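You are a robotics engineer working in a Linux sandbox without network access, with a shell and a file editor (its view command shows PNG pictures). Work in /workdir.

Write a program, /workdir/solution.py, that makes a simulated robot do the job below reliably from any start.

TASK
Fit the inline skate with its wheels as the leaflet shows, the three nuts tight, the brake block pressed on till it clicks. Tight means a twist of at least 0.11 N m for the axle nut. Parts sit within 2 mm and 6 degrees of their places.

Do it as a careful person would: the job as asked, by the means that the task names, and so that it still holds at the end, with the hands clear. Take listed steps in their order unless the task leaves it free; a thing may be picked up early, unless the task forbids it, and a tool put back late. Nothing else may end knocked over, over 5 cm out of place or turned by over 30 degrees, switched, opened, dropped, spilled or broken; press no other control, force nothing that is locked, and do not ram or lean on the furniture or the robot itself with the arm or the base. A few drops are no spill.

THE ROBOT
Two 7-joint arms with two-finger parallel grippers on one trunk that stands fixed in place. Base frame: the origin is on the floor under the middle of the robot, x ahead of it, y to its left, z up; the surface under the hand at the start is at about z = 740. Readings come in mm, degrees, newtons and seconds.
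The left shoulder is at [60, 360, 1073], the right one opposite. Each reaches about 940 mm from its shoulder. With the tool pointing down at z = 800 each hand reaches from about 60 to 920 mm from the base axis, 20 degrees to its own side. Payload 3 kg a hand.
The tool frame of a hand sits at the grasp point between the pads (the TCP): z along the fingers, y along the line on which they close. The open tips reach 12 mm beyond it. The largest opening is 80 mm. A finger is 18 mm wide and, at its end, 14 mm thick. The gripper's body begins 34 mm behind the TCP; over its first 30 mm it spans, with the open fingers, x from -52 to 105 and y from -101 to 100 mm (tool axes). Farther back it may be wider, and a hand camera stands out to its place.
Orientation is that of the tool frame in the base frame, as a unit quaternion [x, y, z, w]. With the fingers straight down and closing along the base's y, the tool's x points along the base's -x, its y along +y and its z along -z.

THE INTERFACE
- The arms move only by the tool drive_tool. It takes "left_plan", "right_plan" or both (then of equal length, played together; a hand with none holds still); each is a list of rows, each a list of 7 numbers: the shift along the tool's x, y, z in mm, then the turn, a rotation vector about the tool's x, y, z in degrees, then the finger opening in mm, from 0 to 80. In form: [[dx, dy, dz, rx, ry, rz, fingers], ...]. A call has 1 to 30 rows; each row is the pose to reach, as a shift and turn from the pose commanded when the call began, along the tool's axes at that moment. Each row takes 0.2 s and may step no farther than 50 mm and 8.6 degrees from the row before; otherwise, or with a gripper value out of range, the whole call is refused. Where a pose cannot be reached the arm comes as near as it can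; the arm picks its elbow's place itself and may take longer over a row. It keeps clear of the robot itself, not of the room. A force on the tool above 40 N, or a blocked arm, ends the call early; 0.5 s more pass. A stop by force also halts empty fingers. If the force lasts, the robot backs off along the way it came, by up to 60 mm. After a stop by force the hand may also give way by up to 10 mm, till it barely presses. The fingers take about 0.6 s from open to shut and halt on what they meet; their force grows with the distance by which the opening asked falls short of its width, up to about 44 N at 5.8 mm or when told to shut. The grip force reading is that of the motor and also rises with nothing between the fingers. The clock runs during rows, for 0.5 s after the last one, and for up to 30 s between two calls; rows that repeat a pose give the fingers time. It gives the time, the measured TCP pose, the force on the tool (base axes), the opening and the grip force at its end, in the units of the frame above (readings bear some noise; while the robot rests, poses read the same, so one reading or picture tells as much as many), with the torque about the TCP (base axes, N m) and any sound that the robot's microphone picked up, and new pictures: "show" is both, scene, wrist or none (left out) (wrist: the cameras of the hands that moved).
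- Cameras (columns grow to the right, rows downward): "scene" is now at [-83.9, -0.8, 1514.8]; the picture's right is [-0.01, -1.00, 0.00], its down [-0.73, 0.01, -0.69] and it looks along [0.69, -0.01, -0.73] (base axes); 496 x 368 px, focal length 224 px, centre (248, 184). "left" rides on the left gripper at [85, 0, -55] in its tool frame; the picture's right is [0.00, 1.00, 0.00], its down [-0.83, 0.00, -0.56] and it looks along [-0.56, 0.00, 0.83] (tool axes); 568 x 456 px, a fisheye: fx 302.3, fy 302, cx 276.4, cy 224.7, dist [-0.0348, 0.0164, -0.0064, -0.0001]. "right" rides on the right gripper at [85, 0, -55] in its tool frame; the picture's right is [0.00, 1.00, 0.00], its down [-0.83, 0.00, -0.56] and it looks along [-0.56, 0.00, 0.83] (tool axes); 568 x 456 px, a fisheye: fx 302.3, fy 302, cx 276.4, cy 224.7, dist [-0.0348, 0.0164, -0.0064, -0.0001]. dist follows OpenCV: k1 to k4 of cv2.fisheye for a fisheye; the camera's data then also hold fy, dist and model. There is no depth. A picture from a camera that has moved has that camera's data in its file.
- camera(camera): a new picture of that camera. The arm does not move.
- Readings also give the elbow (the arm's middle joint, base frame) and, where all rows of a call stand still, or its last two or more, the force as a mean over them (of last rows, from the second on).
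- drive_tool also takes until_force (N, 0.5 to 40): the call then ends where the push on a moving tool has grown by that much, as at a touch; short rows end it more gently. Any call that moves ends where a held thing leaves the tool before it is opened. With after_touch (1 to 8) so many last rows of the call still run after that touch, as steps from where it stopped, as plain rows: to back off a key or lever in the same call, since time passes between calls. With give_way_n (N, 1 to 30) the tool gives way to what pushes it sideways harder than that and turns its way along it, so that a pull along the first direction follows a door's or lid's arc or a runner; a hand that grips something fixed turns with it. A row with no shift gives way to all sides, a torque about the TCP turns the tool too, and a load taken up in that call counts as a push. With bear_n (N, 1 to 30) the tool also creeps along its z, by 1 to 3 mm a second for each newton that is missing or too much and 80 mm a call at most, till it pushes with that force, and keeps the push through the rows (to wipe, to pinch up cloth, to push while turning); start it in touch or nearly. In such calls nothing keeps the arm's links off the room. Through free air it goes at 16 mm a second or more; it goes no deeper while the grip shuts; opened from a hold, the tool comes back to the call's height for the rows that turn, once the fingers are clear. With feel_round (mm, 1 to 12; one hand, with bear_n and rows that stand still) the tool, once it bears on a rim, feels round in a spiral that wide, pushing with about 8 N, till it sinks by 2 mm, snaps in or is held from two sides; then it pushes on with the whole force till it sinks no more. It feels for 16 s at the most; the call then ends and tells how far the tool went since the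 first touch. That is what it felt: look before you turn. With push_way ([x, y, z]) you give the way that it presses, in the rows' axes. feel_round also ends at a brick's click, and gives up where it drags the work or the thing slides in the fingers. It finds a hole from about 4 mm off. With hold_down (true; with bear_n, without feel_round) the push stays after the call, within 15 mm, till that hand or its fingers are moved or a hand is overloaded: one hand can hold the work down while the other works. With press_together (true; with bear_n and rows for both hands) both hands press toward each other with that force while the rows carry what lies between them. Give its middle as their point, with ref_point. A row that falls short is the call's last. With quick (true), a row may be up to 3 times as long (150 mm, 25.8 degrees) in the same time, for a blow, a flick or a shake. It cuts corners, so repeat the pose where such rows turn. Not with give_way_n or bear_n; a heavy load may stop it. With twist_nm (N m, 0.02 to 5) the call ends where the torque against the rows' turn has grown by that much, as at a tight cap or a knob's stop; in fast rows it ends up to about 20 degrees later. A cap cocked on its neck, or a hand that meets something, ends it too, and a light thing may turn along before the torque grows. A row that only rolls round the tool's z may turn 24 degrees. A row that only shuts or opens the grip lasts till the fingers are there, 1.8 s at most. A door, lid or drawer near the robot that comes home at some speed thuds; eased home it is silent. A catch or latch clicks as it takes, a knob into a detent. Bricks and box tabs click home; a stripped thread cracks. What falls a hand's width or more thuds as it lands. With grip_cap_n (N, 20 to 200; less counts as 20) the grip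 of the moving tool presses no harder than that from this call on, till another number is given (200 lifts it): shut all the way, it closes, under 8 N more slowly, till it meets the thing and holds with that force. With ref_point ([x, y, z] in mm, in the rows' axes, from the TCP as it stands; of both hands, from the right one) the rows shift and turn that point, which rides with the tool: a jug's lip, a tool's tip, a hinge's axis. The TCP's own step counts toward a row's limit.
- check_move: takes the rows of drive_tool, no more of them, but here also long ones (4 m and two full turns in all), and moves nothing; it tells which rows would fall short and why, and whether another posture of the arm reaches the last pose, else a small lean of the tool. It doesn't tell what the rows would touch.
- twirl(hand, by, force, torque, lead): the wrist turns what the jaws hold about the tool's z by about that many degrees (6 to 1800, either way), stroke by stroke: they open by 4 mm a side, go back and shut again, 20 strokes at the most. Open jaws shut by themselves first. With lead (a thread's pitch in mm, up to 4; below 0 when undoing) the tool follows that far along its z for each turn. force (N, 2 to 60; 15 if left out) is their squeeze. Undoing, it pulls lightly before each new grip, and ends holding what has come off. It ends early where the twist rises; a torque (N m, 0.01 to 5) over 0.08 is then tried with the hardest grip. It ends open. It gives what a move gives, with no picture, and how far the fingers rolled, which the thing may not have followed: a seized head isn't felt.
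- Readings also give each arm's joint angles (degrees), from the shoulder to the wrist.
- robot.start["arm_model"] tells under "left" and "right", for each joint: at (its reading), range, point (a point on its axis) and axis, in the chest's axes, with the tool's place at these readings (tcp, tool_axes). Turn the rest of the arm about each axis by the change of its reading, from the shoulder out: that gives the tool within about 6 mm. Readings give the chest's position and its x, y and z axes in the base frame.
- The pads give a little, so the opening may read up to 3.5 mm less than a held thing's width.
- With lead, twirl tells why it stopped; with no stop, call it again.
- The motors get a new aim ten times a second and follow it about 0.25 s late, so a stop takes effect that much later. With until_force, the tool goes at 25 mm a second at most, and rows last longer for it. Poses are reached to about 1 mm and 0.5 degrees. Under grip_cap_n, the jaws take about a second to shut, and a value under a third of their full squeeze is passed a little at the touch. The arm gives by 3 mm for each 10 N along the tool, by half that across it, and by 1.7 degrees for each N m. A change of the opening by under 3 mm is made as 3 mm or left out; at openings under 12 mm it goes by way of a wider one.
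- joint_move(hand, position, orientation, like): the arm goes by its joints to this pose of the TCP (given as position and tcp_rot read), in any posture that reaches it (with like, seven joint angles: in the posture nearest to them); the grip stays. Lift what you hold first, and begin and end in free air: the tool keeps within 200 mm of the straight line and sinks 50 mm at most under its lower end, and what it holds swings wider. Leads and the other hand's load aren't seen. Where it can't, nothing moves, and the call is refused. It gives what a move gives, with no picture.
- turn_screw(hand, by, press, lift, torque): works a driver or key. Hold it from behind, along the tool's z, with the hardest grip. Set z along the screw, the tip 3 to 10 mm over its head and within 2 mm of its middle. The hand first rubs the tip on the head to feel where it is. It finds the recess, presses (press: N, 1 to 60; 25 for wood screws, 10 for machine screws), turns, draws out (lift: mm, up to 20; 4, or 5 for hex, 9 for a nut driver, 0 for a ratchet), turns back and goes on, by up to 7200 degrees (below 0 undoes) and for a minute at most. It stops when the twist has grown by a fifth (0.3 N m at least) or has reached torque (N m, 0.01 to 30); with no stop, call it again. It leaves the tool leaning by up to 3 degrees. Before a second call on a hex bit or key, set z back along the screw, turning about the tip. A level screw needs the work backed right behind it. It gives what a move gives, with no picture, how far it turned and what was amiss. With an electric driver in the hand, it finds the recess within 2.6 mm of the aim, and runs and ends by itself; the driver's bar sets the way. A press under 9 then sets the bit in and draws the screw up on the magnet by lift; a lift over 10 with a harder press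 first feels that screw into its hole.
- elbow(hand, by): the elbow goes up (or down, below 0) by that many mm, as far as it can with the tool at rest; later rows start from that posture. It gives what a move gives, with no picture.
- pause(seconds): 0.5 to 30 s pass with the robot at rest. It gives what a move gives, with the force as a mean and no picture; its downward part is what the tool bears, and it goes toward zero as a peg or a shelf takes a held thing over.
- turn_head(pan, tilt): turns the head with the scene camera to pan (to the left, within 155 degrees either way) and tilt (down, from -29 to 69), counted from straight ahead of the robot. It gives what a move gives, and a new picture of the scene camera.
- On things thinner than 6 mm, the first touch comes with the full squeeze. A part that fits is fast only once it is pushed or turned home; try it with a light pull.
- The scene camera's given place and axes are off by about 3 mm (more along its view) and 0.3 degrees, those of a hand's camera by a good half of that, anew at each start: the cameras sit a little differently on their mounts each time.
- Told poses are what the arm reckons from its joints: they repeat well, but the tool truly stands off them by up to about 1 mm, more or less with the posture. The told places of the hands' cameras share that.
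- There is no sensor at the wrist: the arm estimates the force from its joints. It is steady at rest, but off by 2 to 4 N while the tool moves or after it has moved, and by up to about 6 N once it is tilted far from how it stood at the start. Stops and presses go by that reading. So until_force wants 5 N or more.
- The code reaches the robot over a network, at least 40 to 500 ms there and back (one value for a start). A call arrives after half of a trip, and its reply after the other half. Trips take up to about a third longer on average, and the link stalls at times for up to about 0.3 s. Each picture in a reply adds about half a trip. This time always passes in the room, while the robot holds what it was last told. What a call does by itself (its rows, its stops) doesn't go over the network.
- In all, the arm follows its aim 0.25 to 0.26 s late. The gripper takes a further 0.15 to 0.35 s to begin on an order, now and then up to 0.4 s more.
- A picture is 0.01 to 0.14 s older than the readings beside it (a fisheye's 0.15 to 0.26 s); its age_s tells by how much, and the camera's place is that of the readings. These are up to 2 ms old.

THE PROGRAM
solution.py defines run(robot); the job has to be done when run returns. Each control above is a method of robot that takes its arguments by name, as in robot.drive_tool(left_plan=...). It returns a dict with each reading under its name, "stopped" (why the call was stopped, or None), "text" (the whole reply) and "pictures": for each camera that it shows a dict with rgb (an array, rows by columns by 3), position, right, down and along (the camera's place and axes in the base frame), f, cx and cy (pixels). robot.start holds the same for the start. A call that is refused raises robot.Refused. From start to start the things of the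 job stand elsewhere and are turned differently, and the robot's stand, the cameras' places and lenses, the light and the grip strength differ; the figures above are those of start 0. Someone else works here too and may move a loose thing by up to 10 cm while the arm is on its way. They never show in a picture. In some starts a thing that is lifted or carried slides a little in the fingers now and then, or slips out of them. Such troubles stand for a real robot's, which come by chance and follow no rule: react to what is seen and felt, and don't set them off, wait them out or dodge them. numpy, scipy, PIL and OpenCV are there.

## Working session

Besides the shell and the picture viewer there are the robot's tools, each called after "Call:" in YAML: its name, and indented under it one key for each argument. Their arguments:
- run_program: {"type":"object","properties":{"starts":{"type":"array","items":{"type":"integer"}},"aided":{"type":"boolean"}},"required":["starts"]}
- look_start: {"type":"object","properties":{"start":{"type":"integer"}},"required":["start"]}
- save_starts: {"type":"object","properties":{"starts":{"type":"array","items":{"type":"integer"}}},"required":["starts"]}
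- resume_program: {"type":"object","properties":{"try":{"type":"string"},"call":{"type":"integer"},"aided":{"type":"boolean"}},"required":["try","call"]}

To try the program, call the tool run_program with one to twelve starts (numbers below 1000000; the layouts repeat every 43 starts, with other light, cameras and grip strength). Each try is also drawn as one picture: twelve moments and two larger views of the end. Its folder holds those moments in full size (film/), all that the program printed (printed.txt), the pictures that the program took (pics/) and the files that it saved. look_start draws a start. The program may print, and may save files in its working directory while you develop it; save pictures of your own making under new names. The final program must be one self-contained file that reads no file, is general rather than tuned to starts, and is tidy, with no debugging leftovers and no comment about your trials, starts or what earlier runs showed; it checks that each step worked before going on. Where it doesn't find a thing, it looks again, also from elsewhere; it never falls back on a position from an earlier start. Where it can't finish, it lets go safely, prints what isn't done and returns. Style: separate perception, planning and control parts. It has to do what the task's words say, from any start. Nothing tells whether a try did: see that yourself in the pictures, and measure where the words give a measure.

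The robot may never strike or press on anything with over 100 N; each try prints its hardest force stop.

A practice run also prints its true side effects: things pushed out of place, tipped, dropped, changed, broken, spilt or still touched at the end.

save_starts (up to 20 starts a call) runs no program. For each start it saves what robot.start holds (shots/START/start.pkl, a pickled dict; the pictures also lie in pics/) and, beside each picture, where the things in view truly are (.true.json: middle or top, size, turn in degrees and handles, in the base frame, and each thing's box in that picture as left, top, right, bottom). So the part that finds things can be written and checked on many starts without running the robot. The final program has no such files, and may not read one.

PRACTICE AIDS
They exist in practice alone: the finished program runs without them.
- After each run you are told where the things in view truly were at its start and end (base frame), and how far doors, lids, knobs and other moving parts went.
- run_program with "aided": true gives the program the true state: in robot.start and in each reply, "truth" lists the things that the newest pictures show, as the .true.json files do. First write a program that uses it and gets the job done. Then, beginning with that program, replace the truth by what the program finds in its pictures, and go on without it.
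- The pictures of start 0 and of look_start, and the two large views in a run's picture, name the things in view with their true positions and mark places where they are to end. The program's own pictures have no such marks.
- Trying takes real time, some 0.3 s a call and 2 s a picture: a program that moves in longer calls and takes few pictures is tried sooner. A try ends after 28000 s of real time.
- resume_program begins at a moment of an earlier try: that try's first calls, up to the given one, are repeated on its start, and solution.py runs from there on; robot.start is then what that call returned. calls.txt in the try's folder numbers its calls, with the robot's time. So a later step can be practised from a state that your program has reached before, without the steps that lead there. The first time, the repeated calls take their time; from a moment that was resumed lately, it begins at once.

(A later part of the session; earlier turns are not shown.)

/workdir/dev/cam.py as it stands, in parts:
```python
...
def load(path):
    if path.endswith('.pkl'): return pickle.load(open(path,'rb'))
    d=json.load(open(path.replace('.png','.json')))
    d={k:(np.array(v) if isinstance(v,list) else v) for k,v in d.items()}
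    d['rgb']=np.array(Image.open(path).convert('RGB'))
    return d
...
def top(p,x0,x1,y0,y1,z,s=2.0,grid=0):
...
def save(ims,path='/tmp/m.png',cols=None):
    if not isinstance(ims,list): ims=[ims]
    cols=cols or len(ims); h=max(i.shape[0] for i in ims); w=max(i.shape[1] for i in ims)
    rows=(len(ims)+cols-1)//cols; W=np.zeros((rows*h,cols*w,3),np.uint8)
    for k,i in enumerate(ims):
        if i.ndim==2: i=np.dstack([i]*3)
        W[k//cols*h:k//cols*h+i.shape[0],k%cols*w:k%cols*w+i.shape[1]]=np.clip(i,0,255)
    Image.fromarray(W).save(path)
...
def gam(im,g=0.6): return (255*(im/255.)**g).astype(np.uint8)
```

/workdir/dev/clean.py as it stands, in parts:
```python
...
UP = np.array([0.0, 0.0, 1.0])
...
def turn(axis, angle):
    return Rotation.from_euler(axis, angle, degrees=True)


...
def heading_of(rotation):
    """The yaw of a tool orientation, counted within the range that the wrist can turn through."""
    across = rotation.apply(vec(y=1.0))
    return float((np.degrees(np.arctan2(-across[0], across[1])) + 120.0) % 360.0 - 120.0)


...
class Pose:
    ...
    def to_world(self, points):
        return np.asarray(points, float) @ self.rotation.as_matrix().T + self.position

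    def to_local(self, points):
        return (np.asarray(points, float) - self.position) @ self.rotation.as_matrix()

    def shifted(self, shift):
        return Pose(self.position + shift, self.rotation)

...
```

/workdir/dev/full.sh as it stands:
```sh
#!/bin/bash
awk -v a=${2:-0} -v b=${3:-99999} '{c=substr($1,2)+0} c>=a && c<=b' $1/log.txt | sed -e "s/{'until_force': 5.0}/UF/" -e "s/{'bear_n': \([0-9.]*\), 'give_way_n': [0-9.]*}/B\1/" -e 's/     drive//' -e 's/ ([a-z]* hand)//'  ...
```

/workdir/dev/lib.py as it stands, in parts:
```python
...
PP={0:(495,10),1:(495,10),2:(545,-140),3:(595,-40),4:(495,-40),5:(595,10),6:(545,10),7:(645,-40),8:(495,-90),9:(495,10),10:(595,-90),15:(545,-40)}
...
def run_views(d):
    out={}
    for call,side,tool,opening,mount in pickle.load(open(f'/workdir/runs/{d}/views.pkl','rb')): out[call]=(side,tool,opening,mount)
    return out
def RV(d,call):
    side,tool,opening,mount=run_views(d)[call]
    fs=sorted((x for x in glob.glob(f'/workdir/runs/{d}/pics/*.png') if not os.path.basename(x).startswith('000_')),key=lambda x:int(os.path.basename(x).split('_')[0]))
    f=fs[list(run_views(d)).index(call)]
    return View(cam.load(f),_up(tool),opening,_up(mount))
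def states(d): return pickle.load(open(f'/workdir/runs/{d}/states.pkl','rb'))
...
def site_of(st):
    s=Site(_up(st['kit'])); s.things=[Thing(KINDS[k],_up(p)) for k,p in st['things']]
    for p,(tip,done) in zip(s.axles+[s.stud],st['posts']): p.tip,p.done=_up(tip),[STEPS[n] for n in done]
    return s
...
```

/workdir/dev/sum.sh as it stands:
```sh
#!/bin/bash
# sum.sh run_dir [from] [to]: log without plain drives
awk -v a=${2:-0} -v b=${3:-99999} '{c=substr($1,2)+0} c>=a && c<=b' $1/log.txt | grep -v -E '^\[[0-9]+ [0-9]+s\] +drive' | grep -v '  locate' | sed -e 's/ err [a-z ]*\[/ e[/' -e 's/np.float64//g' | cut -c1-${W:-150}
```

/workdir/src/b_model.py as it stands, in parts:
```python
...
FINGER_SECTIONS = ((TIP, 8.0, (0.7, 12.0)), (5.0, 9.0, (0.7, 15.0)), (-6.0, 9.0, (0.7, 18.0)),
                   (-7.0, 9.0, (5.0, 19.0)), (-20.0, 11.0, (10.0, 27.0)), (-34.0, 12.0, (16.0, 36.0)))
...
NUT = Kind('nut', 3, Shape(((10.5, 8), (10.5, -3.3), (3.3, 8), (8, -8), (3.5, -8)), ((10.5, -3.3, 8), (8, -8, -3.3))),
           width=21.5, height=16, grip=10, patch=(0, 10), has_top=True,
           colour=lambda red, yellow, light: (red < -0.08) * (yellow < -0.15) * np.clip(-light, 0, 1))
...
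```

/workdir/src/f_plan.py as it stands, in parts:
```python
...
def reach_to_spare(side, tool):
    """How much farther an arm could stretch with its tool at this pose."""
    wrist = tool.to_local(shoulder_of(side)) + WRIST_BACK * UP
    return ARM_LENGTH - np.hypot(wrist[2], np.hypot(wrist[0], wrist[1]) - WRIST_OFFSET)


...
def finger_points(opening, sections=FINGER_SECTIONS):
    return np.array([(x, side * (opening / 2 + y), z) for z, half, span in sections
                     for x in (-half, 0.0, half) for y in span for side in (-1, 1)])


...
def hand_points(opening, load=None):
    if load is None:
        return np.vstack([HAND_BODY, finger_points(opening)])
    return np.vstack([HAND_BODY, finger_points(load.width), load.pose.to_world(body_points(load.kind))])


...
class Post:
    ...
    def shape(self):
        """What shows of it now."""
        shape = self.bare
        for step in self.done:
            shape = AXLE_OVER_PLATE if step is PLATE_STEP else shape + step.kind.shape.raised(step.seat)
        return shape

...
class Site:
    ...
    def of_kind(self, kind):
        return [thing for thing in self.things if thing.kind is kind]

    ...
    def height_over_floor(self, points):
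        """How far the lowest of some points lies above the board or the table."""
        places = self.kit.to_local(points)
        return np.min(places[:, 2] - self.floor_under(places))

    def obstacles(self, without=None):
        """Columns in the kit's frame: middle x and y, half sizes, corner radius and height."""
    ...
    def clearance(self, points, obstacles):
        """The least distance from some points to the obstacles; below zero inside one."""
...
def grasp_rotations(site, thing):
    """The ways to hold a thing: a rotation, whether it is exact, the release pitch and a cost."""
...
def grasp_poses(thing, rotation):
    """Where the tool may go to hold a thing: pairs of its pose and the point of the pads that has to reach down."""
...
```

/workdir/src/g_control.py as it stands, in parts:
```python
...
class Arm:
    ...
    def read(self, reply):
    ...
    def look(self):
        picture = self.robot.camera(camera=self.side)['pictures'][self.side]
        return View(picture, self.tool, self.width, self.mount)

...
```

```bash
cd /workdir; echo 136; dev/sum.sh runs/027_start136 0 45 | grep -E "detect|calib|find_kit"; dev/sum.sh runs/027_start136 660 750 | tail -22; echo 144;  dev/sum.sh runs/027_start144 0 45 | grep -E "detect|calib|find_kit"; dev/sum.sh runs/027_start144 540 610 | tail -22
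```

```text
136
[3 4s] find_kit (array([645.91, -40.04, 752.  ]), 0.0) 
[14 21s] calibrate ('mount', array([-1.2 , -0.66,  1.32]), array([-0.05,  0.07, -0.  ]), 'pattern', array([644.54, -39.77, 752.51]), -0.06) (1.5s cpu)
[23 35s] detect wheel wanted 3: [([160.0, -394.9, 11.5], 0), ([126.0, -214.1, 11.5], 0), ([172.8, -305.0, 11.5], 0)] (2.2s cpu)
[23 35s] detect nut wanted 3: [([279.8, -198.1, 8.0], 0), ([252.9, -388.1, 8.0], 0), ([100.0, -345.9, 8.0], 0)] (2.0s cpu)
[23 35s] detect brake block wanted 1: [([21.0, -247.4, 12.5], 0)] 
[38 63s] calibrate ('mount', array([-0.43,  0.15,  1.38]), array([-0.06, -0.22, -0.  ]), 'pattern', array([645.49, -39.45, 764.81]), -0.13) 
[676 1130s]     twirl r 0 {'by': 480, 'force': 15, 'torque': 0.22, 'lead': 1.0} [747.3 -49.  839.4] h29.9 t0.5 w 33.7 F [ 2. -1.  0.] e8 the twist at 
[677 1130s]   rolled 262.0 4 [([746.0, -50.0, 829.0], 104.0)] 
[681 1136s] proud nut 0.4 
[682 1138s] ===== nut toe axle real 40 min
[687 1145s] recognise nut views 2 [ 254.9 -387.6    8. ] tilt 0.0 sup 0.64 n 104 e[1.1 0.3 0.5] tilt 0 (1.3s cpu)
[693 1154s] check_load views 1 load [-0.87 -0.15 10.92] tilt 0.0 yaw 0.0 w 20.4 e[ 1.7 -0.1  0.6] tilt 0 
[693 1154s] pick nut right ok=True h-0 t18 open 36 exact False rel 18 cost 28.1 
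[693 1154s] plan_set_down [ 170.8 -389.9   18.2] h-0 t18 
[701 1165s] recognise nut views 2 [ 173.8 -389.9    7.9] tilt 0.0 sup 0.74 n 91 e[1.  0.1 0.4] tilt 0 (1.0s cpu)
[708 1175s] check_load views 1 load [-0.54 -0.15 10.12] tilt 0.0 yaw 0.0 w 20.4 e[ 1.8 -0.2  0.7] tilt 0 
[708 1175s] pick nut right ok=True h-0 t0 open 36 exact True rel 0 cost 0.5 
[712 1179s] measure_post toe axle views 2 reach 4 sup 0.63 tip [102.3 -89.6  81.5] 
[715 1184s] try_on nut ok=True height 1.5 (seat -4.7) 
[735 1282s]     twirl r 0 {'by': 480, 'force': 15, 'torque': 0.22, 'lead': 1.0} [ 746.3 -130.1  839.3] h35.2 t0.6 w 32.7 F [ 1.  0. -1.] e7 the twist 
[736 1282s]   rolled 261.0 4 [([746.0, -130.0, 829.0], -142.0)] 
[740 1288s] proud nut 0.6 
[741 1289s] ===== nut heel axle real 49 min
[741 1289s] PRINT Stopped, as no nut is to be found within reach.
[742 1293s] PRINT Not done: nut on the heel axle, brake block on the brake stud.
144
[3 4s] find_kit (array([545.91, -39.64, 752.  ]), 0.0) 
[14 22s] calibrate ('mount', array([ 0.55, -0.19, -0.61]), array([-0.12,  0.11,  0.01]), 'pattern', array([544.66, -39.64, 752.4 ]), -0.08) (1.4s cpu)
[23 35s] detect wheel wanted 3: [([-9.7, -417.0, 11.5], 0), ([258.1, -174.7, 11.5], 0), ([72.7, -245.2, 11.5], 0)] (1.3s cpu)
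[23 35s] detect nut wanted 3: [([77.1, -369.0, 8.0], 0), ([72.0, -331.0, 8.0], 0), ([330.9, -268.5, -4.0], 180)] (1.5s cpu)
[23 35s] detect brake block wanted 1: [([228.6, -278.7, 12.5], 0)] (6.4s cpu)
[38 67s] calibrate ('mount', array([-0.69, -0.23,  0.36]), array([-0.09, -0.  ,  0.01]), 'pattern', array([544.81, -39.72, 764.41]), 0.06) 
[555 941s]     twirl r 0 {'by': 480, 'force': 15, 'torque': 0.22, 'lead': 1.0} [646.6 -49.5 839.5] h51.7 t0.6 w 32.5 F [-2.  1.  2.] e9 the twist at t
[556 941s]   rolled 256.0 4 [([646.0, -50.0, 829.0], -126.0)] 
[560 948s] proud nut 0.5 
[561 949s] ===== nut toe axle real 41 min
[566 956s] recognise nut views 2 [  78.6 -369.4    7.4] tilt 0.0 sup 0.73 n 88 e[-0.2 -0.2 -0.2] tilt 0 (1.0s cpu)
[573 966s] check_load views 1 load [-0.45  0.09  9.89] tilt 0.5 yaw -0.0 w 20.5 e[ 0.7 -0.1  0.6] tilt 0 
[573 966s] pick nut right ok=True h-0 t0 open 36 exact True rel 0 cost 0.1 
[577 970s] measure_post toe axle views 2 reach 4 sup 0.58 tip [101.  -89.7  81.5] 
[581 976s] try_on nut ok=True height 1.3 (seat -4.7) 
[597 1069s]     twirl r 0 {'by': 480, 'force': 15, 'torque': 0.22, 'lead': 1.0} [ 645.1 -130.7  839.2] h30.1 t0.2 w 32.5 F [-2.  1.  1.] e2 the twist 
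[598 1069s]   rolled 256.0 4 [([646.0, -130.0, 829.0], 105.0)] 
[602 1075s] proud nut 0.5 
[603 1076s] ===== nut heel axle real 49 min
[603 1076s] PRINT Stopped, as no nut is to be found within reach.
[604 1080s] PRINT Not done: nut on the heel axle, brake block on the brake stud.
```

```bash
cd /workdir; cat > /tmp/a.py <<'E'
exec(open('/workdir/dev/lib.py').read())
ims=[]
for d in ('027_start136','027_start144'):
    cs=[c for c in run_views(d) if 15<c<24]
    for c in cs[-2:]:
        v=RV(d,c); ims.append(cam.gam(v.picture['rgb'],0.7)); print(d,c,v.tool.position)
cam.save(ims,cols=2)
for d in ('027_start136','027_start144'):
    site=site_of(states(d)[-1]); th=site.of_kind(NUT)[0]; print(th.pose.position, site.kit.to_local(th.pose.position), th.pose.tilt)
    obst=site.obstacles(without=th)
    out=[]
    for rot,exact,rel,cost in grasp_rotations(site,th):
        for wanted,pad in grasp_poses(th,rot):
            op=29.5
            gap=site.height_over_floor(wanted.to_world(finger_points(op,FINGER_SECTIONS[:1])))
            tool=wanted.shifted(UP*max(0,1-gap))
            room=site.clearance(tool.to_world(hand_points(op)),obst)
            out.append((round(min(room,reach_to_spare('right',tool)),1),round(room,1),round(reach_to_spare('right',tool),1),round(heading_of(rot)),round(turn('z',-heading_of(rot)).apply(rot.apply(UP))[0],2),round(cost,1)))
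    out.sort(reverse=True)
    for o in out[:8]: print(o)
    print('best reach',sorted(out,key=lambda o:-o[2])[:3])
E
python3 /tmp/a.py
```

```text
027_start136 21 [ 857.2 -296.2  903.2]
027_start136 23 [ 857.6 -403.3  903.2]
027_start144 21 [ 773.7 -294.3  902.7]
027_start144 23 [ 773.5 -404.3  903.1]
[ 924.13 -238.17  760.51] [ 279.79 -198.11    8.  ] 0.0
(np.float64(1.2), np.float64(3.2), np.float64(1.2), 15, np.float64(0.42), np.float64(3.0))
(np.float64(1.0), np.float64(23.4), np.float64(1.0), 0, np.float64(0.42), np.float64(2.5))
(np.float64(-3.2), np.float64(10.8), np.float64(-3.2), 30, np.float64(0.42), np.float64(3.4))
(np.float64(-3.8), np.float64(4.0), np.float64(-3.8), -15, np.float64(0.42), np.float64(3.0))
(np.float64(-12.5), np.float64(6.6), np.float64(-12.5), 45, np.float64(0.42), np.float64(3.8))
(np.float64(-13.4), np.float64(-4.2), np.float64(-13.4), -30, np.float64(0.42), np.float64(3.4))
(np.float64(-15.1), np.float64(8.0), np.float64(-15.1), 15, np.float64(0.31), np.float64(2.2))
(np.float64(-15.3), np.float64(25.0), np.float64(-15.3), 0, np.float64(0.31), np.float64(1.8))
best reach [(np.float64(1.2), np.float64(3.2), np.float64(1.2), 15, np.float64(0.42), np.float64(3.0)), (np.float64(1.0), np.float64(23.4), np.float64(1.0), 0, np.float64(0.42), np.float64(2.5)), (np.float64(-3.2), np.float64(10.8), np.float64(-3.2), 30, np.float64(0.42), np.float64(3.4))]
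[ 875.23 -308.56  748.4 ] [ 330.94 -268.47   -4.  ] 180.0
(np.float64(-12.4), np.float64(-12.4), np.float64(21.1), 0, np.float64(0.22), np.float64(84.4))
(np.float64(-12.4), np.float64(-12.4), np.float64(21.1), 0, np.float64(0.22), np.float64(59.4))
(np.float64(-12.4), np.float64(-12.4), np.float64(20.4), 15, np.float64(0.22), np.float64(84.4))
(np.float64(-12.4), np.float64(-12.4), np.float64(20.4), 15, np.float64(0.22), np.float64(59.4))
(np.float64(-12.5), np.float64(-12.5), np.float64(44.1), 30, np.float64(0.42), np.float64(91.2))
(np.float64(-12.5), np.float64(-12.5), np.float64(44.1), 30, np.float64(0.42), np.float64(53.8))
(np.float64(-12.7), np.float64(-12.7), np.float64(47.4), -15, np.float64(0.42), np.float64(91.2))
(np.float64(-12.7), np.float64(-12.7), np.float64(47.4), -15, np.float64(0.42), np.float64(53.8))
best reach [(np.float64(-15.0), np.float64(-15.0), np.float64(50.6), 0, np.float64(0.42), np.float64(91.2)), (np.float64(-15.0), np.float64(-15.0), np.float64(50.6), 0, np.float64(0.42), np.float64(53.8)), (np.float64(-13.6), np.float64(-13.6), np.float64(49.5), 15, np.float64(0.42), np.float64(91.2))]
```

View /tmp/m.png

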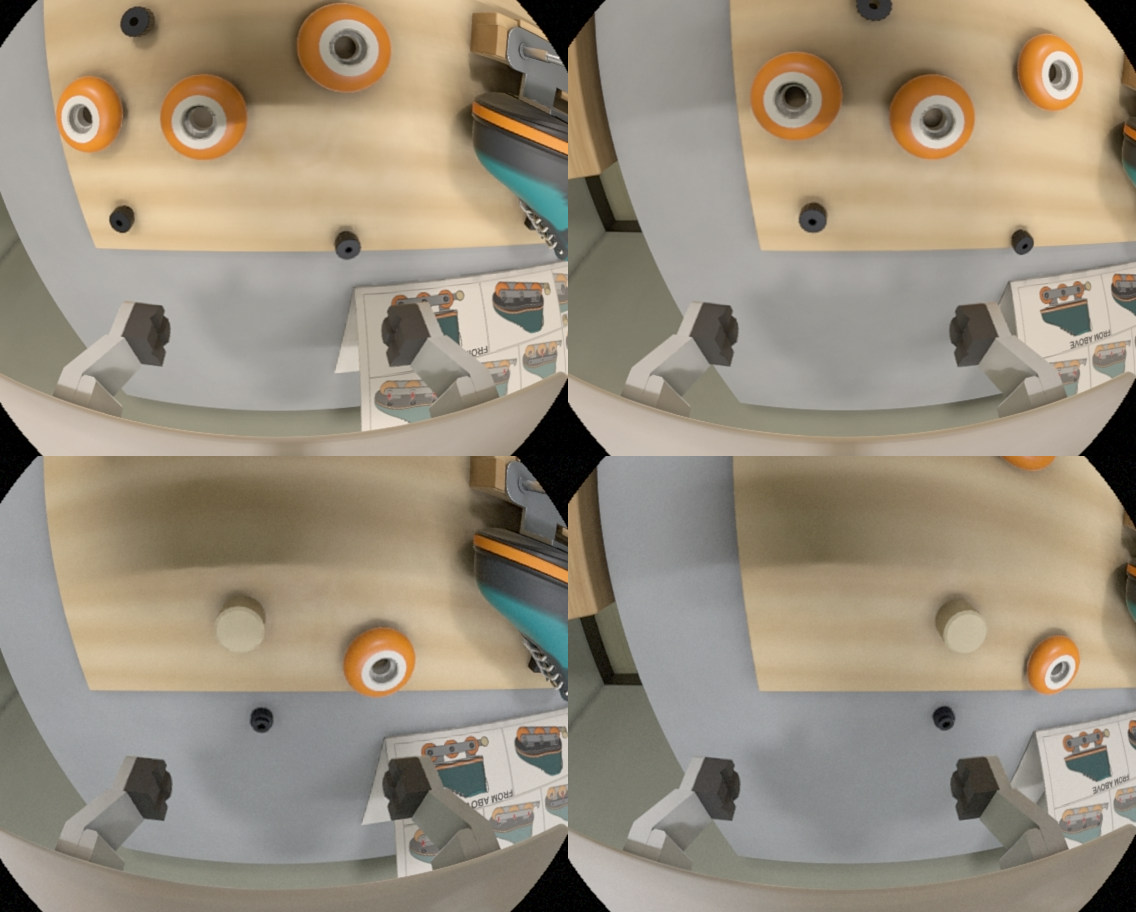

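```bash
cd /workdir; ls shots | tr '\n' ' '; python3 - <<'E'
import json,glob
names=set()
for f in glob.glob('/workdir/shots/*/pics/*.true.json'):
    j=json.load(open(f)); 
    for t in (j if isinstance(j,list) else j.get('things',j)): names.add(t['name'])
print(names)
E
ls shots/0 shots/0/pics; sed -n 1,40p dev/cam.py
```

```text
0 1 10 11 12 13 14 15 16 17 18 19 2 3 4 43 44 45 46 47 48 49 5 50 51 52 53 54 55 56 57 58 59 6 60 61 62 7 8 9 {'wheel bearing', 'axle washer', 'skate wheel', 'frame plate', 'bearing spacer'}
shots/0:
pics
start.pkl

shots/0/pics:
000_left.json
000_left.png
000_left.true.json
000_right.json
000_right.png
000_right.true.json
000_scene.json
000_scene.png
000_scene.true.json
import numpy as np, cv2, pickle, json
from PIL import Image
def load(path):
    if path.endswith('.pkl'): return pickle.load(open(path,'rb'))
    d=json.load(open(path.replace('.png','.json')))
    d={k:(np.array(v) if isinstance(v,list) else v) for k,v in d.items()}
    d['rgb']=np.array(Image.open(path).convert('RGB'))
    return d
def axes(p):
    M=np.array([p['right'],p['down'],p['along']],float)
    U,_,V=np.linalg.svd(M); return U@V
def project(p,X):
    X=np.asarray(X,float); c=(X-p['position'])@axes(p).T
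    if p.get('model')=='fisheye':
        r=np.hypot(c[...,0],c[...,1]); th=np.arctan2(r,c[...,2]); k=p['dist']; t2=th*th
        td=th*(1+t2*(k[0]+t2*(k[1]+t2*(k[2]+t2*k[3])))); s=td/np.maximum(r,1e-9)
    else: s=1/c[...,2]
    return np.stack([p['cx']+p['f']*c[...,0]*s,p['cy']+p.get('fy',p['f'])*c[...,1]*s],-1)
def ray(p,uv):
    uv=np.asarray(uv,float); x=(uv[...,0]-p['cx'])/p['f']; y=(uv[...,1]-p['cy'])/p.get('fy',p['f'])
    if p.get('model')=='fisheye':
        td=np.hypot(x,y); th=td.copy(); k=p['dist']
        for _ in range(12):
            t2=th*th; th=td/(1+t2*(k[0]+t2*(k[1]+t2*(k[2]+t2*k[3]))))
        s=np.sin(th)/np.maximum(td,1e-9); c=np.stack([x*s,y*s,np.cos(th)],-1)
    else:
        c=np.stack([x,y,np.ones_like(x)],-1); c/=np.linalg.norm(c,axis=-1,keepdims=True)
    return c@axes(p)
def hit(p,uv,z):
    d=ray(p,uv); t=(z-p['position'][2])/d[...,2]
    return p['position']+d*t[...,None]
def patch(p,o,u,v,nu,nv,interp=cv2.INTER_CUBIC):
    j,i=np.meshgrid(np.arange(nu),np.arange(nv))
    X=np.array(o,float)+j[...,None]*np.array(u,float)+i[...,None]*np.array(v,float)
    uv=project(p,X).astype(np.float32)
    return cv2.remap(p['rgb'],uv[...,0],uv[...,1],interp)
def top(p,x0,x1,y0,y1,z,s=2.0,grid=0):
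    # x up, y left
    im=patch(p,[x1,y1,z],[0,-1/s,0],[-1/s,0,0],int((y1-y0)*s),int((x1-x0)*s)).copy()
    if grid:
```

```bash
cd /workdir; cat > /tmp/a.py <<'E'
exec(open('/workdir/dev/lib.py').read())
PP.update({11:(495,-90),19:(495,-90),12:(495,-40),16:(495,-40),17:(495,-40),13:(595,10),18:(545,10),14:(495,-140)})
ims=[]
for k in range(20):
    p=pickle.load(open(f'/workdir/shots/{k}/start.pkl','rb'))['pictures']['scene']
    p={a:(np.array(b) if isinstance(b,list) else b) for a,b in p.items()}
    P=PP[k]
    im=cam.top(p,P[0]+230,P[0]+560,P[1]-480,P[1]+480,740,s=0.42)
    im=cam.gam(im,0.8).copy()
    for y in range(-400,401,100):
        u=int((480-y)*0.42); cv2.line(im,(u,im.shape[0]-8),(u,im.shape[0]),(255,0,0),1)
    for x in (300,400): 
        v=int((560-x)*0.42); cv2.line(im,(0,v),(10,v),(255,0,0),1)
    cv2.putText(im,str(k),(2,12),0,0.5,(255,0,0),1)
    ims.append(im)
cam.save(ims,cols=3)
E
python3 /tmp/a.py
```

```text
(no output)
```

View /tmp/m.png

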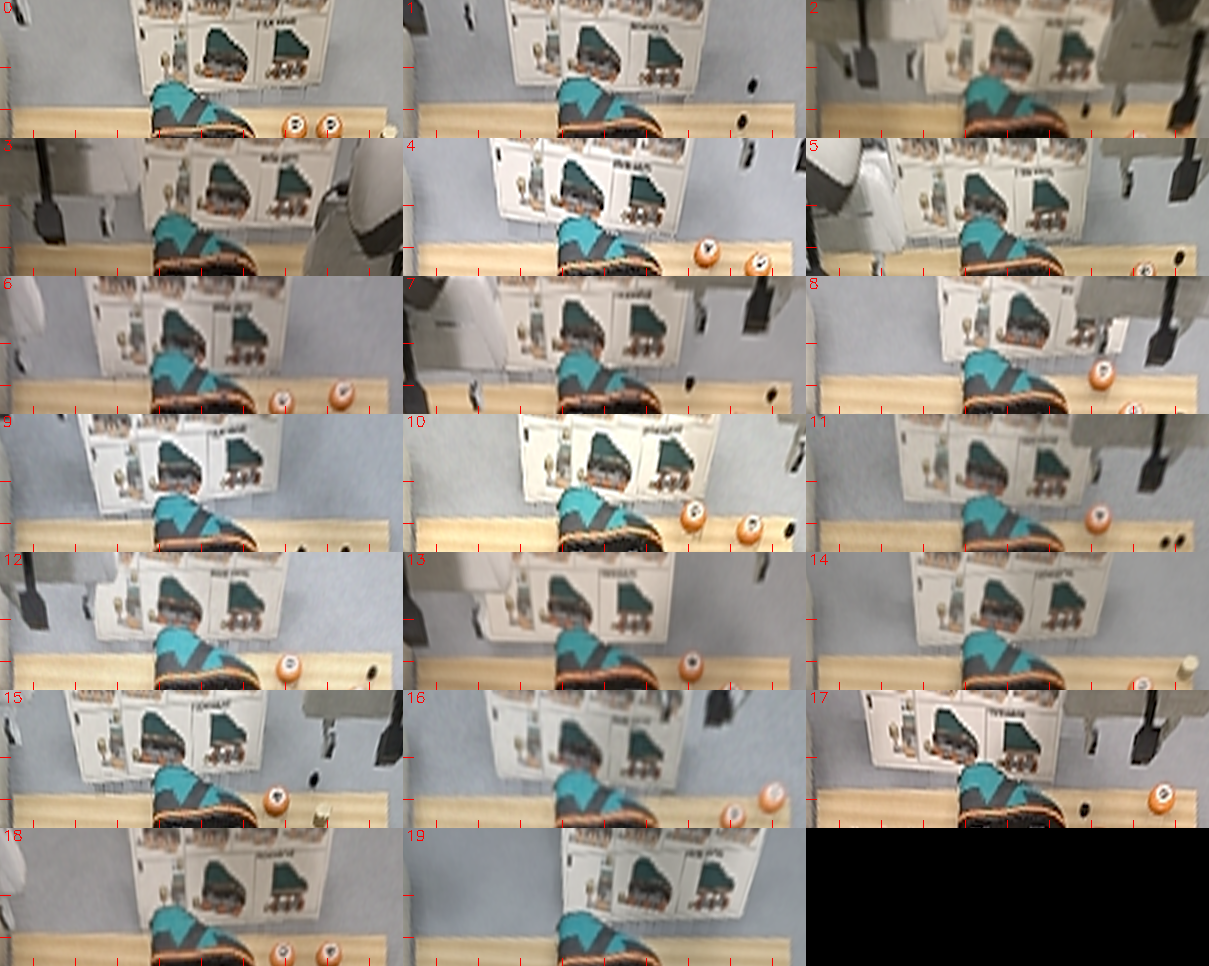

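```bash
cd /workdir; W=170 dev/sum.sh runs/027_start143 0 210 | tail -75 | cut -c1-140
```

```text
[50 92s] recognise nut views 3 [ 127.8 -334.6    1.9] tilt 0.0 sup 0.63 n 83  
[50 92s] recognise nut views 3 [ 145.3 -172.9   -0.6] tilt 0.0 sup 0.66 n 78  
[50 92s] recognise nut views 2 [  73.3 -421.1   -0.6] tilt 0.0 sup 0.68 n 49  
[50 92s] recognise nut views 2 [ -90.8 -193.5   -2.6] tilt 102.4 sup 0.46 n 48  (2.1s cpu)
[50 92s] recognise nut views 3 [ 181.  -441.5  -13.8] tilt 0.0 sup 0.00 n 0  
[50 92s] recognise nut views 2 [ -53.8 -325.3   -6.1] tilt 84.5 sup 0.45 n 62  (2.3s cpu)
[50 92s] detect nut wanted 3: [([-90.8, -193.5, 0.2], 102)] (7.3s cpu)
[50 92s] recognise brake block views 3 [ 154.  -343.6   10.5] tilt 0.0 sup 0.00 n 0  
[50 92s] recognise brake block views 3 [ 264.1 -116.9    3.8] tilt 0.0 sup 0.00 n 0  
[50 92s] recognise brake block views 3 [ 172.2 -210.4    3.2] tilt 0.0 sup 0.00 n 0  
[50 92s] recognise brake block views 2 [  56.  -319.7   16.1] tilt 0.0 sup 0.00 n 0  (3.1s cpu)
[50 92s] detect brake block wanted 1: [] (5.6s cpu)
[54 112s] recognise plate views 2 [ 1.3 -0.4  6.5] tilt 0.0 sup 0.67 n 144 e[ 1.3 -0.6 -5. ] tilt 0 
[57 120s] feel_board 751.40 
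[65 131s] calibrate ('mount', array([ 2.25, -0.65,  5.92]), array([-0.09, -0.33, -0.  ]), 'pattern', array([ 494.63, -139.86,  753.42]), 0.0
[73 143s] recognise nut views 3 [ 143.8 -175.4   -2.7] tilt 0.0 sup 0.53 n 80  
[73 143s] recognise nut views 3 [ 126.5 -334.9   -3.8] tilt 0.0 sup 0.00 n 0  
[73 143s] recognise nut views 3 [ 211.4 -472.2   -0.4] tilt 0.0 sup 0.00 n 0  
[73 143s] recognise nut views 2 [  69.9 -420.7   -3.2] tilt 0.0 sup 0.68 n 50  
[73 143s] recognise nut views 2 [ -90.5 -179.9    4.7] tilt 80.2 sup 0.00 n 0  (2.3s cpu)
[73 143s] detect nut wanted 2: [] (5.2s cpu)
[81 160s] recognise nut views 3 [  71.8 -420.4   -4.5] tilt 0.0 sup 0.69 n 71  
[81 160s] recognise nut views 3 [ 124.8 -334.    -3.8] tilt 0.0 sup 0.72 n 72  
[81 160s] recognise nut views 3 [223.4 -86.9   5.5] tilt 0.0 sup 0.00 n 0  
[81 160s] recognise nut views 3 [ 142.2 -174.5   -2.5] tilt 0.0 sup 0.56 n 74  
[81 160s] recognise nut views 2 [ -56.9 -322.4  -13.8] tilt 94.0 sup 0.46 n 56  (2.5s cpu)
[81 160s] detect nut wanted 2: [] (4.8s cpu)
[90 176s] recognise nut views 3 [298.6  36.5 -14.2] tilt 35.8 sup 0.00 n 0  (2.5s cpu)
[90 176s] recognise nut views 3 [257.  446.1   4.5] tilt 107.1 sup 0.52 n 82  (4.2s cpu)
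[90 176s] recognise nut views 3 [284.3  51.7  -1.5] tilt 36.6 sup 0.00 n 0  (2.6s cpu)
[90 176s] recognise nut views 3 [278.4 446.1   4.6] tilt 105.9 sup 0.51 n 90  (4.4s cpu)
[90 176s] recognise nut views 3 [223.8 445.1   7.3] tilt 74.3 sup 0.45 n 90  (4.6s cpu)
[90 176s] detect nut wanted 2: [] (19.0s cpu)
[98 207s] recognise nut views 2 [276.  -86.9   8.4] tilt 148.6 sup 0.39 n 58  (1.3s cpu)
[98 207s] recognise nut views 3 [292.8  73.5  17.8] tilt 180.0 sup 0.23 n 40  
[98 207s] recognise nut views 3 [258.1 448.5   3.3] tilt 0.0 sup 0.00 n 0  
[98 207s] detect nut wanted 2: [([276.0, -86.9, 12.4], 149)] (2.5s cpu)
[107 221s] recognise brake block views 3 [ 141.8 -353.1   21.1] tilt 0.0 sup 0.00 n 0  
[107 221s] recognise brake block views 3 [ 167.2 -229.8   20.7] tilt 0.0 sup 0.00 n 0  (8.1s cpu)
[107 221s] recognise brake block views 3 [ 255.8 -101.8   11.9] tilt 29.3 sup 0.00 n 0  (3.1s cpu)
[107 221s] recognise brake block views 2 [  67.8 -174.6    3.6] tilt 0.0 sup 0.24 n 54  (2.3s cpu)
[107 221s] detect brake block wanted 1: [] (15.1s cpu)
[115 247s] recognise brake block views 3 [   7.3 -274.3   11.1] tilt 0.0 sup 0.00 n 0  
[115 247s] recognise brake block views 3 [ 150.  -330.3   19.6] tilt 0.0 sup 0.00 n 0  
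[115 247s] recognise brake block views 3 [   8.7 -308.     6.2] tilt 0.0 sup 0.00 n 0  
[115 247s] recognise brake block views 2 [130.7 142.1   2.8] tilt 13.4 sup 0.36 n 36  (1.2s cpu)
[115 247s] detect brake block wanted 1: [] (3.1s cpu)
[124 262s] detect brake block wanted 1: [] 
[132 275s] recognise brake block views 2 [-100.9  238.2   -4.8] tilt 0.0 sup 0.00 n 0  
[132 275s] recognise brake block views 2 [-96.6 254.2  -9.2] tilt 80.7 sup 0.49 n 71  (1.9s cpu)
[132 275s] recognise brake block views 2 [-96.6 310.7  -9.2] tilt 80.6 sup 0.55 n 70  (1.9s cpu)
[132 275s] detect brake block wanted 1: [] (4.8s cpu)
[132 275s] ===== lower bearing middle axle real 6 min
[136 286s] recognise bearing views 2 [ -0.  344.8  11.5] tilt 0.0 sup 0.85 n 106 e[-0.1 -0.4  1. ] tilt 0 
[143 296s] check_load views 1 load [-0.35 -0.01  9.4 ] tilt 0.0 yaw 0.0 w 20.7 e[-0.3  0.2  1.1] tilt 0 
[143 296s] pick bearing left ok=True h0 t0 open 36 exact True rel 0 cost 0.1 
[147 301s] measure_post middle axle views 2 reach 4 sup 0.73 tip [100.8  -9.2  81.9] 
[152 310s] try_on lower bearing ok=True height -18.0 (seat -39.7) 
[159 324s] proud lower bearing 0.0 
[160 325s] ===== lower bearing toe axle real 8 min
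[166 340s] recognise bearing views 2 [ -6.8 213.7   8.8] tilt 0.0 sup 0.30 n 112 e[-6.9 -1.5 -1.6] tilt 0 (6.7s cpu)
[168 349s] recognise bearing views 3 [ -6.9 213.7   8.9] tilt 0.0 sup 0.28 n 164 e[-6.9 -1.5 -1.6] tilt 0 (9.8s cpu)
[170 361s] recognise bearing views 3 [ -6.6 213.6   8.5] tilt 0.0 sup 0.27 n 160 e[-6.7 -1.6 -2. ] tilt 0 (9.9s cpu)
[176 377s] recognise bearing views 3 [ -3.6 214.    0.1] tilt 0.0 sup 0.71 n 105 e[ -3.6  -1.2 -10.3] tilt 0 
[176 377s] detect bearing wanted 1: [([-3.6, 214.0, 3.5], 0)] (1.0s cpu)
[180 383s] recognise bearing views 2 [ -0.6 213.8   0.1] tilt 0.0 sup 0.80 n 108 e[ -0.7  -1.4 -10.4] tilt 0 
[190 398s] check_load views 1 load [ 0.81 -0.26  9.84] tilt 0.1 yaw -0.1 w 21.1 e[ -0.6  -0.8 -10.9] tilt 0 
[190 398s] pick bearing right ok=True h0 t0 open 36 exact True rel 0 cost 0.1 
[194 403s] measure_post toe axle views 2 reach 4 sup 0.25 tip [101.  -90.   81.5] 
[196 405s] measure_post toe axle views 3 reach 8 sup 0.26 tip [101.  -90.   81.5] 
[198 408s] measure_post toe axle views 4 reach 12 sup 0.25 tip [101.  -90.   81.5] (1.4s cpu)
[198 408s] measure_post toe axle views 4 reach 25 sup 0.25 tip [101.  -90.   81.5] (5.9s cpu)
[198 408s] PRINT Stopped, as the toe axle is not to be seen.
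[198 408s] plan_set_down [  35.8 -149.7   13.3] h0 t0 
[203 425s] PRINT Not done: lower bearing on the toe axle, lower bearing on the heel axle, spacer on the middle axle, spacer on the toe axle,
```

```bash
cd /workdir; W=200 dev/full.sh runs/027_start143 0 49 | grep -v recognise | cut -c1-190; echo; W=200 dev/full.sh runs/027_start131 0 40 | grep -v recognise | cut -c1-150 | head -30
```

```text
[1 2s] r 5  [ 429.9 -479.7 1000.1] h0.0 t0.2 w 79.9 F [-1.  1. -2.] e3  
[2 3s] l 5  [560.1 220.2 949.5] h-0.1 t24.8 w 79.9 F [-3. -2. -1.] e0  
[3 3s] find_kit (array([ 549.54, -135.01,  752.  ]), 0.0) 
[4 7s] l 9  [529.9   4.7 784. ] h-0.1 t0.2 w 20.1 F [-2. -0. -1.] e2  
[5 10s] l 16 UF [530.2   4.7 764.3] h-0.1 t0.2 w 20.1 F [-1.  0.  0.] e3 row 12: TOUCH 
[6 11s] l 2  [529.5   4.6 794.3] h-0.1 t0.2 w 20.1 F [-2.  1.  1.] e2  
[6 11s] feel_board 752.30 
[7 14s] l 9  [594.2 124.2 824. ] h-54.8 t0.1 w 79.6 F [-0. -0. -1.] e8  
[9 16s] l 9  [604.6 144.5 824.4] h-0.1 t0.3 w 79.6 F [-1. -1. -1.] e2  
[11 19s] l 9  [594.5 165.3 824.7] h55.1 t0.2 w 79.6 F [-1.  0. -1.] e4  
[13 22s] l 9  [570.9 168.4 824.5] h110.0 t0.3 w 79.6 F [-1. -1.  1.] e11  
[14 22s] calibrate ('mount', array([ 1.47,  1.85, -0.76]), array([ 0.1 , -0.21,  0.01]), 'pattern', array([ 555.19, -139.7 ,  752.3 ]), 0.04) (1.5s cpu)
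[15 28s] l 16  [ 429.5  480.3 1000. ] h-0.1 t0.3 w 79.6 F [-2. -0.  0.] e20  
[16 30s] r 7  [ 595.4 -398.9  920.2] h0.1 t19.8 w 79.9 F [-2. -2. -2.] e0  
[18 32s] r 5  [ 685.1 -484.8  920.8] h0.3 t19.8 w 79.9 F [-1. -1. -1.] e2  
[20 35s] r 6  [ 784.8 -394.1  902.8] h0.2 t0.1 w 79.9 F [-1.  0. -1.] e1  
[22 37s] r 5  [ 785.3 -504.2  903. ] h0.2 t0.0 w 79.9 F [-1.  0.  0.] e1  
[23 37s] detect wheel wanted 3: [([143.1, -307.4, 11.5], 0)] (1.6s cpu)
[23 37s] detect nut wanted 3: [([65.5, -334.4, 8.0], 0), ([82.9, -174.9, 8.0], 0), ([310.7, 0.5, -1.2], 90)] (6.0s cpu)
[23 37s] detect brake block wanted 1: [([195.3, -417.0, 12.5], 0)] (1.2s cpu)
[24 49s] r 11  [ 601.5 -184.7  844.4] h-0.5 t2.3 w 79.9 F [-0.  1.  2.] e1 row 11: the force on the tool passed its limit at 47 N (the readings are from after the stop); the commanded pose i
[24 49s] PRINT Trying again, as the right arm was stopped: stopped in row 11: the force on the tool passed its limit at 47 N (the readings are from after the stop
[25 50s] r 2  [ 602.2 -185.6  862.4] h-0.4 t1.4 w 79.9 F [-1.  2. -0.] e1  
[26 51s] r 2  [ 602.4 -185.6  865.5] h-0.4 t1.4 w 79.9 F [-0.  1. -1.] e1  
[27 54s] r 11  [ 429.7 -479.8 1001.7] h-0.1 t0.4 w 79.9 F [-0. -1. -1.] e6  
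[28 57s] l 8  [559.3 219.3 948.4] h-0.0 t25.2 w 79.6 F [-1. -1. -2.] e11  
[29 57s] find_kit (array([ 504.07, -135.52,  752.  ]), 2.0) 
[30 60s] l 9  [479.5   4.1 784.2] h1.8 t0.2 w 19.7 F [-3. -2.  1.] e13  
[31 63s] l 16 UF [479.1   4.  764.5] h1.8 t0.1 w 19.7 F [ 1. -1.  2.] e14 row 12: TOUCH 
[32 64s] l 2  [479.3   4.2 794.2] h1.9 t0.2 w 19.7 F [-0. -1.  2.] e13  
[32 64s] feel_board 752.50 
[33 67s] l 9  [538.8 125.4 824.6] h-52.9 t0.3 w 79.6 F [-2. -1. -1.] e6  
[35 70s] l 9  [549.4 146.7 824.5] h1.9 t0.2 w 79.6 F [-1. -0.  0.] e12  
[37 73s] l 9  [538.1 167.  824.4] h56.8 t0.3 w 79.6 F [-2. -1. -0.] e17  
[39 76s] l 9  [515.3 169.4 824.5] h112.0 t0.1 w 79.6 F [ 1. -1. -0.] e22  
[40 76s] calibrate ('mount', array([ 1.08,  1.99, -1.13]), array([ 0.17, -0.07, -0.03]), 'pattern', array([ 495.03, -139.21,  752.5 ]), 0.02) (1.3s cpu)
[41 82s] l 16  [429.5 480.5 999.8] h-0.1 t0.3 w 79.6 F [-1. -2.  0.] e42  
[42 84s]     elbow l 0 {'by': 300} [429.9 480.1 999.8] h-0.1 t0.3 w 79.6 F [-2. -1. -1.] e9  
[43 86s] r 6  [ 535.1 -398.1  921.8] h-0.1 t19.9 w 79.9 F [-3.  0. -0.] e1  
[45 88s] r 5  [ 624.7 -484.   923. ] h0.0 t19.9 w 79.9 F [-1.  0. -1.] e4  
[47 90s] r 6  [ 725.2 -393.7  901.8] h-0.1 t0.2 w 79.9 F [-2.  0. -1.] e3  
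[49 92s] r 5  [ 725.5 -504.4  901.8] h-0.0 t0.3 w 79.9 F [-2.  0. -0.] e4  

[1 2s] r 7  [ 429.6 -480.1 1000.3] h0.1 t0.1 w 79.9 F [-1. -0.  0.] e4  
[2 4s] l 5  [559.6 219.7 949.2] h-0.2 t25.1 w 79.9 F [-1. -2.  3.] e1  
[3 4s] find_kit (array([ 544.91, -138.95,  752.  ]), 0.0) 
[4 8s] l 9  [525.    0.9 784. ] h-0.3 t0.1 w 20.1 F [-0.  0.  2.] e3  
[5 11s] l 16 UF [524.8   1.  764.1] h-0.3 t0.1 w 20.1 F [-0.  2.  3.] e3 row 12: TOUCH 
[6 12s] l 2  [524.8   1.2 794.2] h-0.3 t0.2 w 20.1 F [ 0. -0.  1.] e3  
[6 12s] feel_board 752.10 
[7 15s] l 9  [588.8 120.2 824.3] h-55.0 t0.0 w 79.9 F [1. 1. 1.] e9  
[9 18s] l 9  [600.1 140.4 824.5] h-0.2 t0.1 w 79.9 F [-0.  1.  1.] e2  
[11 21s] l 9  [589.1 161.5 824.2] h54.8 t0.3 w 79.9 F [-0. -1.  0.] e4  
[13 24s] l 9  [566.  164.3 823.9] h110.0 t0.2 w 79.9 F [ 3. -0.  1.] e10  
[14 24s] calibrate ('mount', array([-1.4 , -0.03,  1.98]), array([-0.05, -0.03,  0.01]), 'pattern', array([ 545.45, -139.85,  752.11]), 0.08) (1.4s cp
[15 30s] l 16  [429.8 480.3 999.9] h0.1 t0.2 w 79.9 F [ 0. -0. -0.] e20  
[16 32s] r 7  [ 585.5 -399.2  919.8] h0.1 t19.9 w 79.9 F [-0. -0. -0.] e1  
[18 35s] r 5  [ 675.5 -484.3  920.4] h0.1 t19.8 w 79.9 F [-2. -1.  0.] e4  
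[20 37s] r 6  [ 775.  -394.7  902.7] h0.1 t0.1 w 79.9 F [-2.  0.  0.] e2  
[22 40s] r 5  [ 775.1 -504.5  902.7] h0.1 t0.1 w 79.9 F [-1. -0.  0.] e3  
[23 40s] detect wheel wanted 3: [([241.4, -397.7, 11.5], 0), ([182.9, -292.4, 11.5], 0), ([142.5, -188.3, 11.5], 0)] (2.1s cpu)
[23 40s] detect nut wanted 3: [([67.7, -242.1, 8.0], 0), ([3.5, -251.8, 8.0], 0), ([267.4, -178.0, 8.0], 0)] (1.6s cpu)
[23 40s] detect brake block wanted 1: [([70.5, -358.6, 12.5], 0)] 
[24 48s] r 11  [ 589.2 -184.5  821.1] h0.1 t0.1 w 79.9 F [-1. -2.  1.] e0  
[26 50s] r 4  [ 544.4 -139.5  802.4] h0.1 t0.1 w 79.9 F [-1. -0.  0.] e1  
[28 53s] r 6  [ 524.9 -279.7  784.1] h0.2 t0.1 w 19.8 F [0. 2. 2.] e0  
[29 56s] r 16 UF [ 525.  -279.8  773.4] h0.2 t0.1 w 19.8 F [-4. -1. -1.] e0 row 7: TOUCH 
[30 57s] r 2  [ 525.  -279.7  803.7] h0.2 t0.1 w 19.8 F [-1.  0.  0.] e0  
[30 57s] PRINT Trying again, as the board is not where it was seen
[31 58s] r 3  [ 525.  -280.2  864.8] h0.2 t0.1 w 19.8 F [-2.  1. -0.] e0  
[32 61s] r 8  [ 429.  -480.3 1000.2] h0.1 t0.1 w 79.9 F [-2.  1. -1.] e5  
[33 64s] l 8  [560.5 221.1 951.2] h0.0 t24.8 w 79.9 F [-0. -1.  0.] e10  
[35 67s] l 5  [620.9  81.3 951.3] h0.0 t24.8 w 79.9 F [-1.  2.  1.] e14  
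```

```bash
cd /workdir; grep -E "recognise" runs/027_start143/log.txt | head -24 | cut -c1-130 | grep -v "sup 0.00"; echo; W=200 dev/full.sh runs/027_start131 24 110 | grep -E "plate|find_kit|feel|UF|calib|===" | cut -c1-170 | head -20;  cat > /tmp/a.py <<'E'
exec(open('/workdir/dev/lib.py').read())
ims=[]
for d,c in (('027_start143',3),('027_start143',29),('027_start143',17),('027_start143',44)):
    v=RV(d,c); ims.append(v.picture['rgb'])
cam.save(ims,cols=2)
E
python3 /tmp/a.py
```

```text
[23 37s] recognise wheel views 3 [ 143.1 -307.4    7.8] tilt 0.0 sup 0.64 n 103 err skate wheel [ 0.5  1.  -3.9] tilt 0 
[23 37s] recognise wheel views 2 [  77.9 -428.6    5.2] tilt 0.0 sup 0.83 n 53 err skate wheel [-0.6  0.7 -6.5] tilt 0 
[23 37s] recognise wheel views 2 [ 35.  -98.6  19. ] tilt 0.0 sup 0.30 n 48  
[23 37s] recognise nut views 2 [  65.5 -334.4    2.8] tilt 0.0 sup 0.77 n 45  
[23 37s] recognise nut views 2 [  82.9 -174.9    3.8] tilt 0.0 sup 0.73 n 49  
[23 37s] recognise nut views 2 [  12.5 -420.8    1.5] tilt 0.0 sup 0.70 n 49  
[23 37s] recognise nut views 3 [310.7   0.5   4.4] tilt 89.7 sup 0.40 n 85  (2.7s cpu)
[23 37s] recognise nut views 2 [ 332.8 -134.2  -13. ] tilt 140.6 sup 0.52 n 60  (1.9s cpu)
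[23 37s] recognise brake block views 3 [ 195.3 -417.     7.1] tilt 0.0 sup 0.63 n 88  
[50 92s] recognise wheel views 3 [ 203.6 -307.3    6.5] tilt 0.0 sup 0.59 n 98 err skate wheel [ 0.8  0.5 -5. ] tilt 0 
[50 92s] recognise wheel views 2 [ -31.  -360.9    6.7] tilt 0.0 sup 0.65 n 58 err skate wheel [-0.9  0.9 -4.8] tilt 0 
[50 92s] recognise wheel views 3 [ 140.1 -428.9    5.7] tilt 0.0 sup 0.62 n 94 err skate wheel [ 1.2 -0.1 -5.8] tilt 0 
[50 92s] recognise nut views 3 [ 127.8 -334.6    1.9] tilt 0.0 sup 0.63 n 83  
[50 92s] recognise nut views 3 [ 145.3 -172.9   -0.6] tilt 0.0 sup 0.66 n 78  
[50 92s] recognise nut views 2 [  73.3 -421.1   -0.6] tilt 0.0 sup 0.68 n 49  
[50 92s] recognise nut views 2 [ -90.8 -193.5   -2.6] tilt 102.4 sup 0.46 n 48  (2.1s cpu)
[50 92s] recognise nut views 2 [ -53.8 -325.3   -6.1] tilt 84.5 sup 0.45 n 62  (2.3s cpu)
[54 112s] recognise plate views 2 [ 1.3 -0.4  6.5] tilt 0.0 sup 0.67 n 144 err frame plate [ 1.3 -0.6 -5. ] tilt 0 
[73 143s] recognise nut views 3 [ 143.8 -175.4   -2.7] tilt 0.0 sup 0.53 n 80  

[27 50s] recognise plate views 2 [ 0.6  0.1 13. ] tilt 0.0 sup 0.78 n 138 err frame plate [1.1 0.2 1.1] tilt 0 
[29 56s] r 16 UF [ 525.  -279.8  773.4] h0.2 t0.1 w 19.8 F [-4. -1. -1.] e0 row 7: TOUCH 
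[36 67s] find_kit (array([ 544.78, -140.59,  752.  ]), 0.0) 
[38 74s] l 16 UF [524.9  -1.2 764.4] h-0.2 t0.2 w 19.5 F [-0. -1.  2.] e16 row 11: TOUCH 
[39 75s] feel_board 752.40 
[48 88s] calibrate ('mount', array([-1.55, -0.21,  1.73]), array([-0.1 , -0.04, -0.  ]), 'pattern', array([ 545.83, -139.57,  752.41]), 0.11) (1.3s cpu)
[62 115s] recognise plate views 2 [ 0.6 -0.1 12. ] tilt 0.0 sup 0.74 n 144 err frame plate [1.4 0.4 0.4] tilt 0 
[64 122s] r 16 UF [ 526.5 -279.   764.4] h-0.5 t0.2 w 19.5 F [-1.  1.  2.] e0 row 12: TOUCH 
[65 123s] feel_board 752.40 
[73 135s] calibrate ('mount', array([1.16, 0.08, 0.69]), array([-0.02, -0.1 , -0.  ]), 'pattern', array([ 545.09, -139.62,  764.4 ]), -0.2) 
[73 135s] ===== lower bearing middle axle real 3 min
[85 159s] l 4 UF [544.5 205.6 773.5] h0.2 t0.2 w 36.3 F [3. 1. 1.] e0  
[96 177s] l 15 UF [ 645.7 -149.8  824.6] h0.2 t0.3 w 20.8 F [ 1.  0. -1.] e3 row 11: TOUCH 
[103 191s] ===== lower bearing toe axle real 4 min
```

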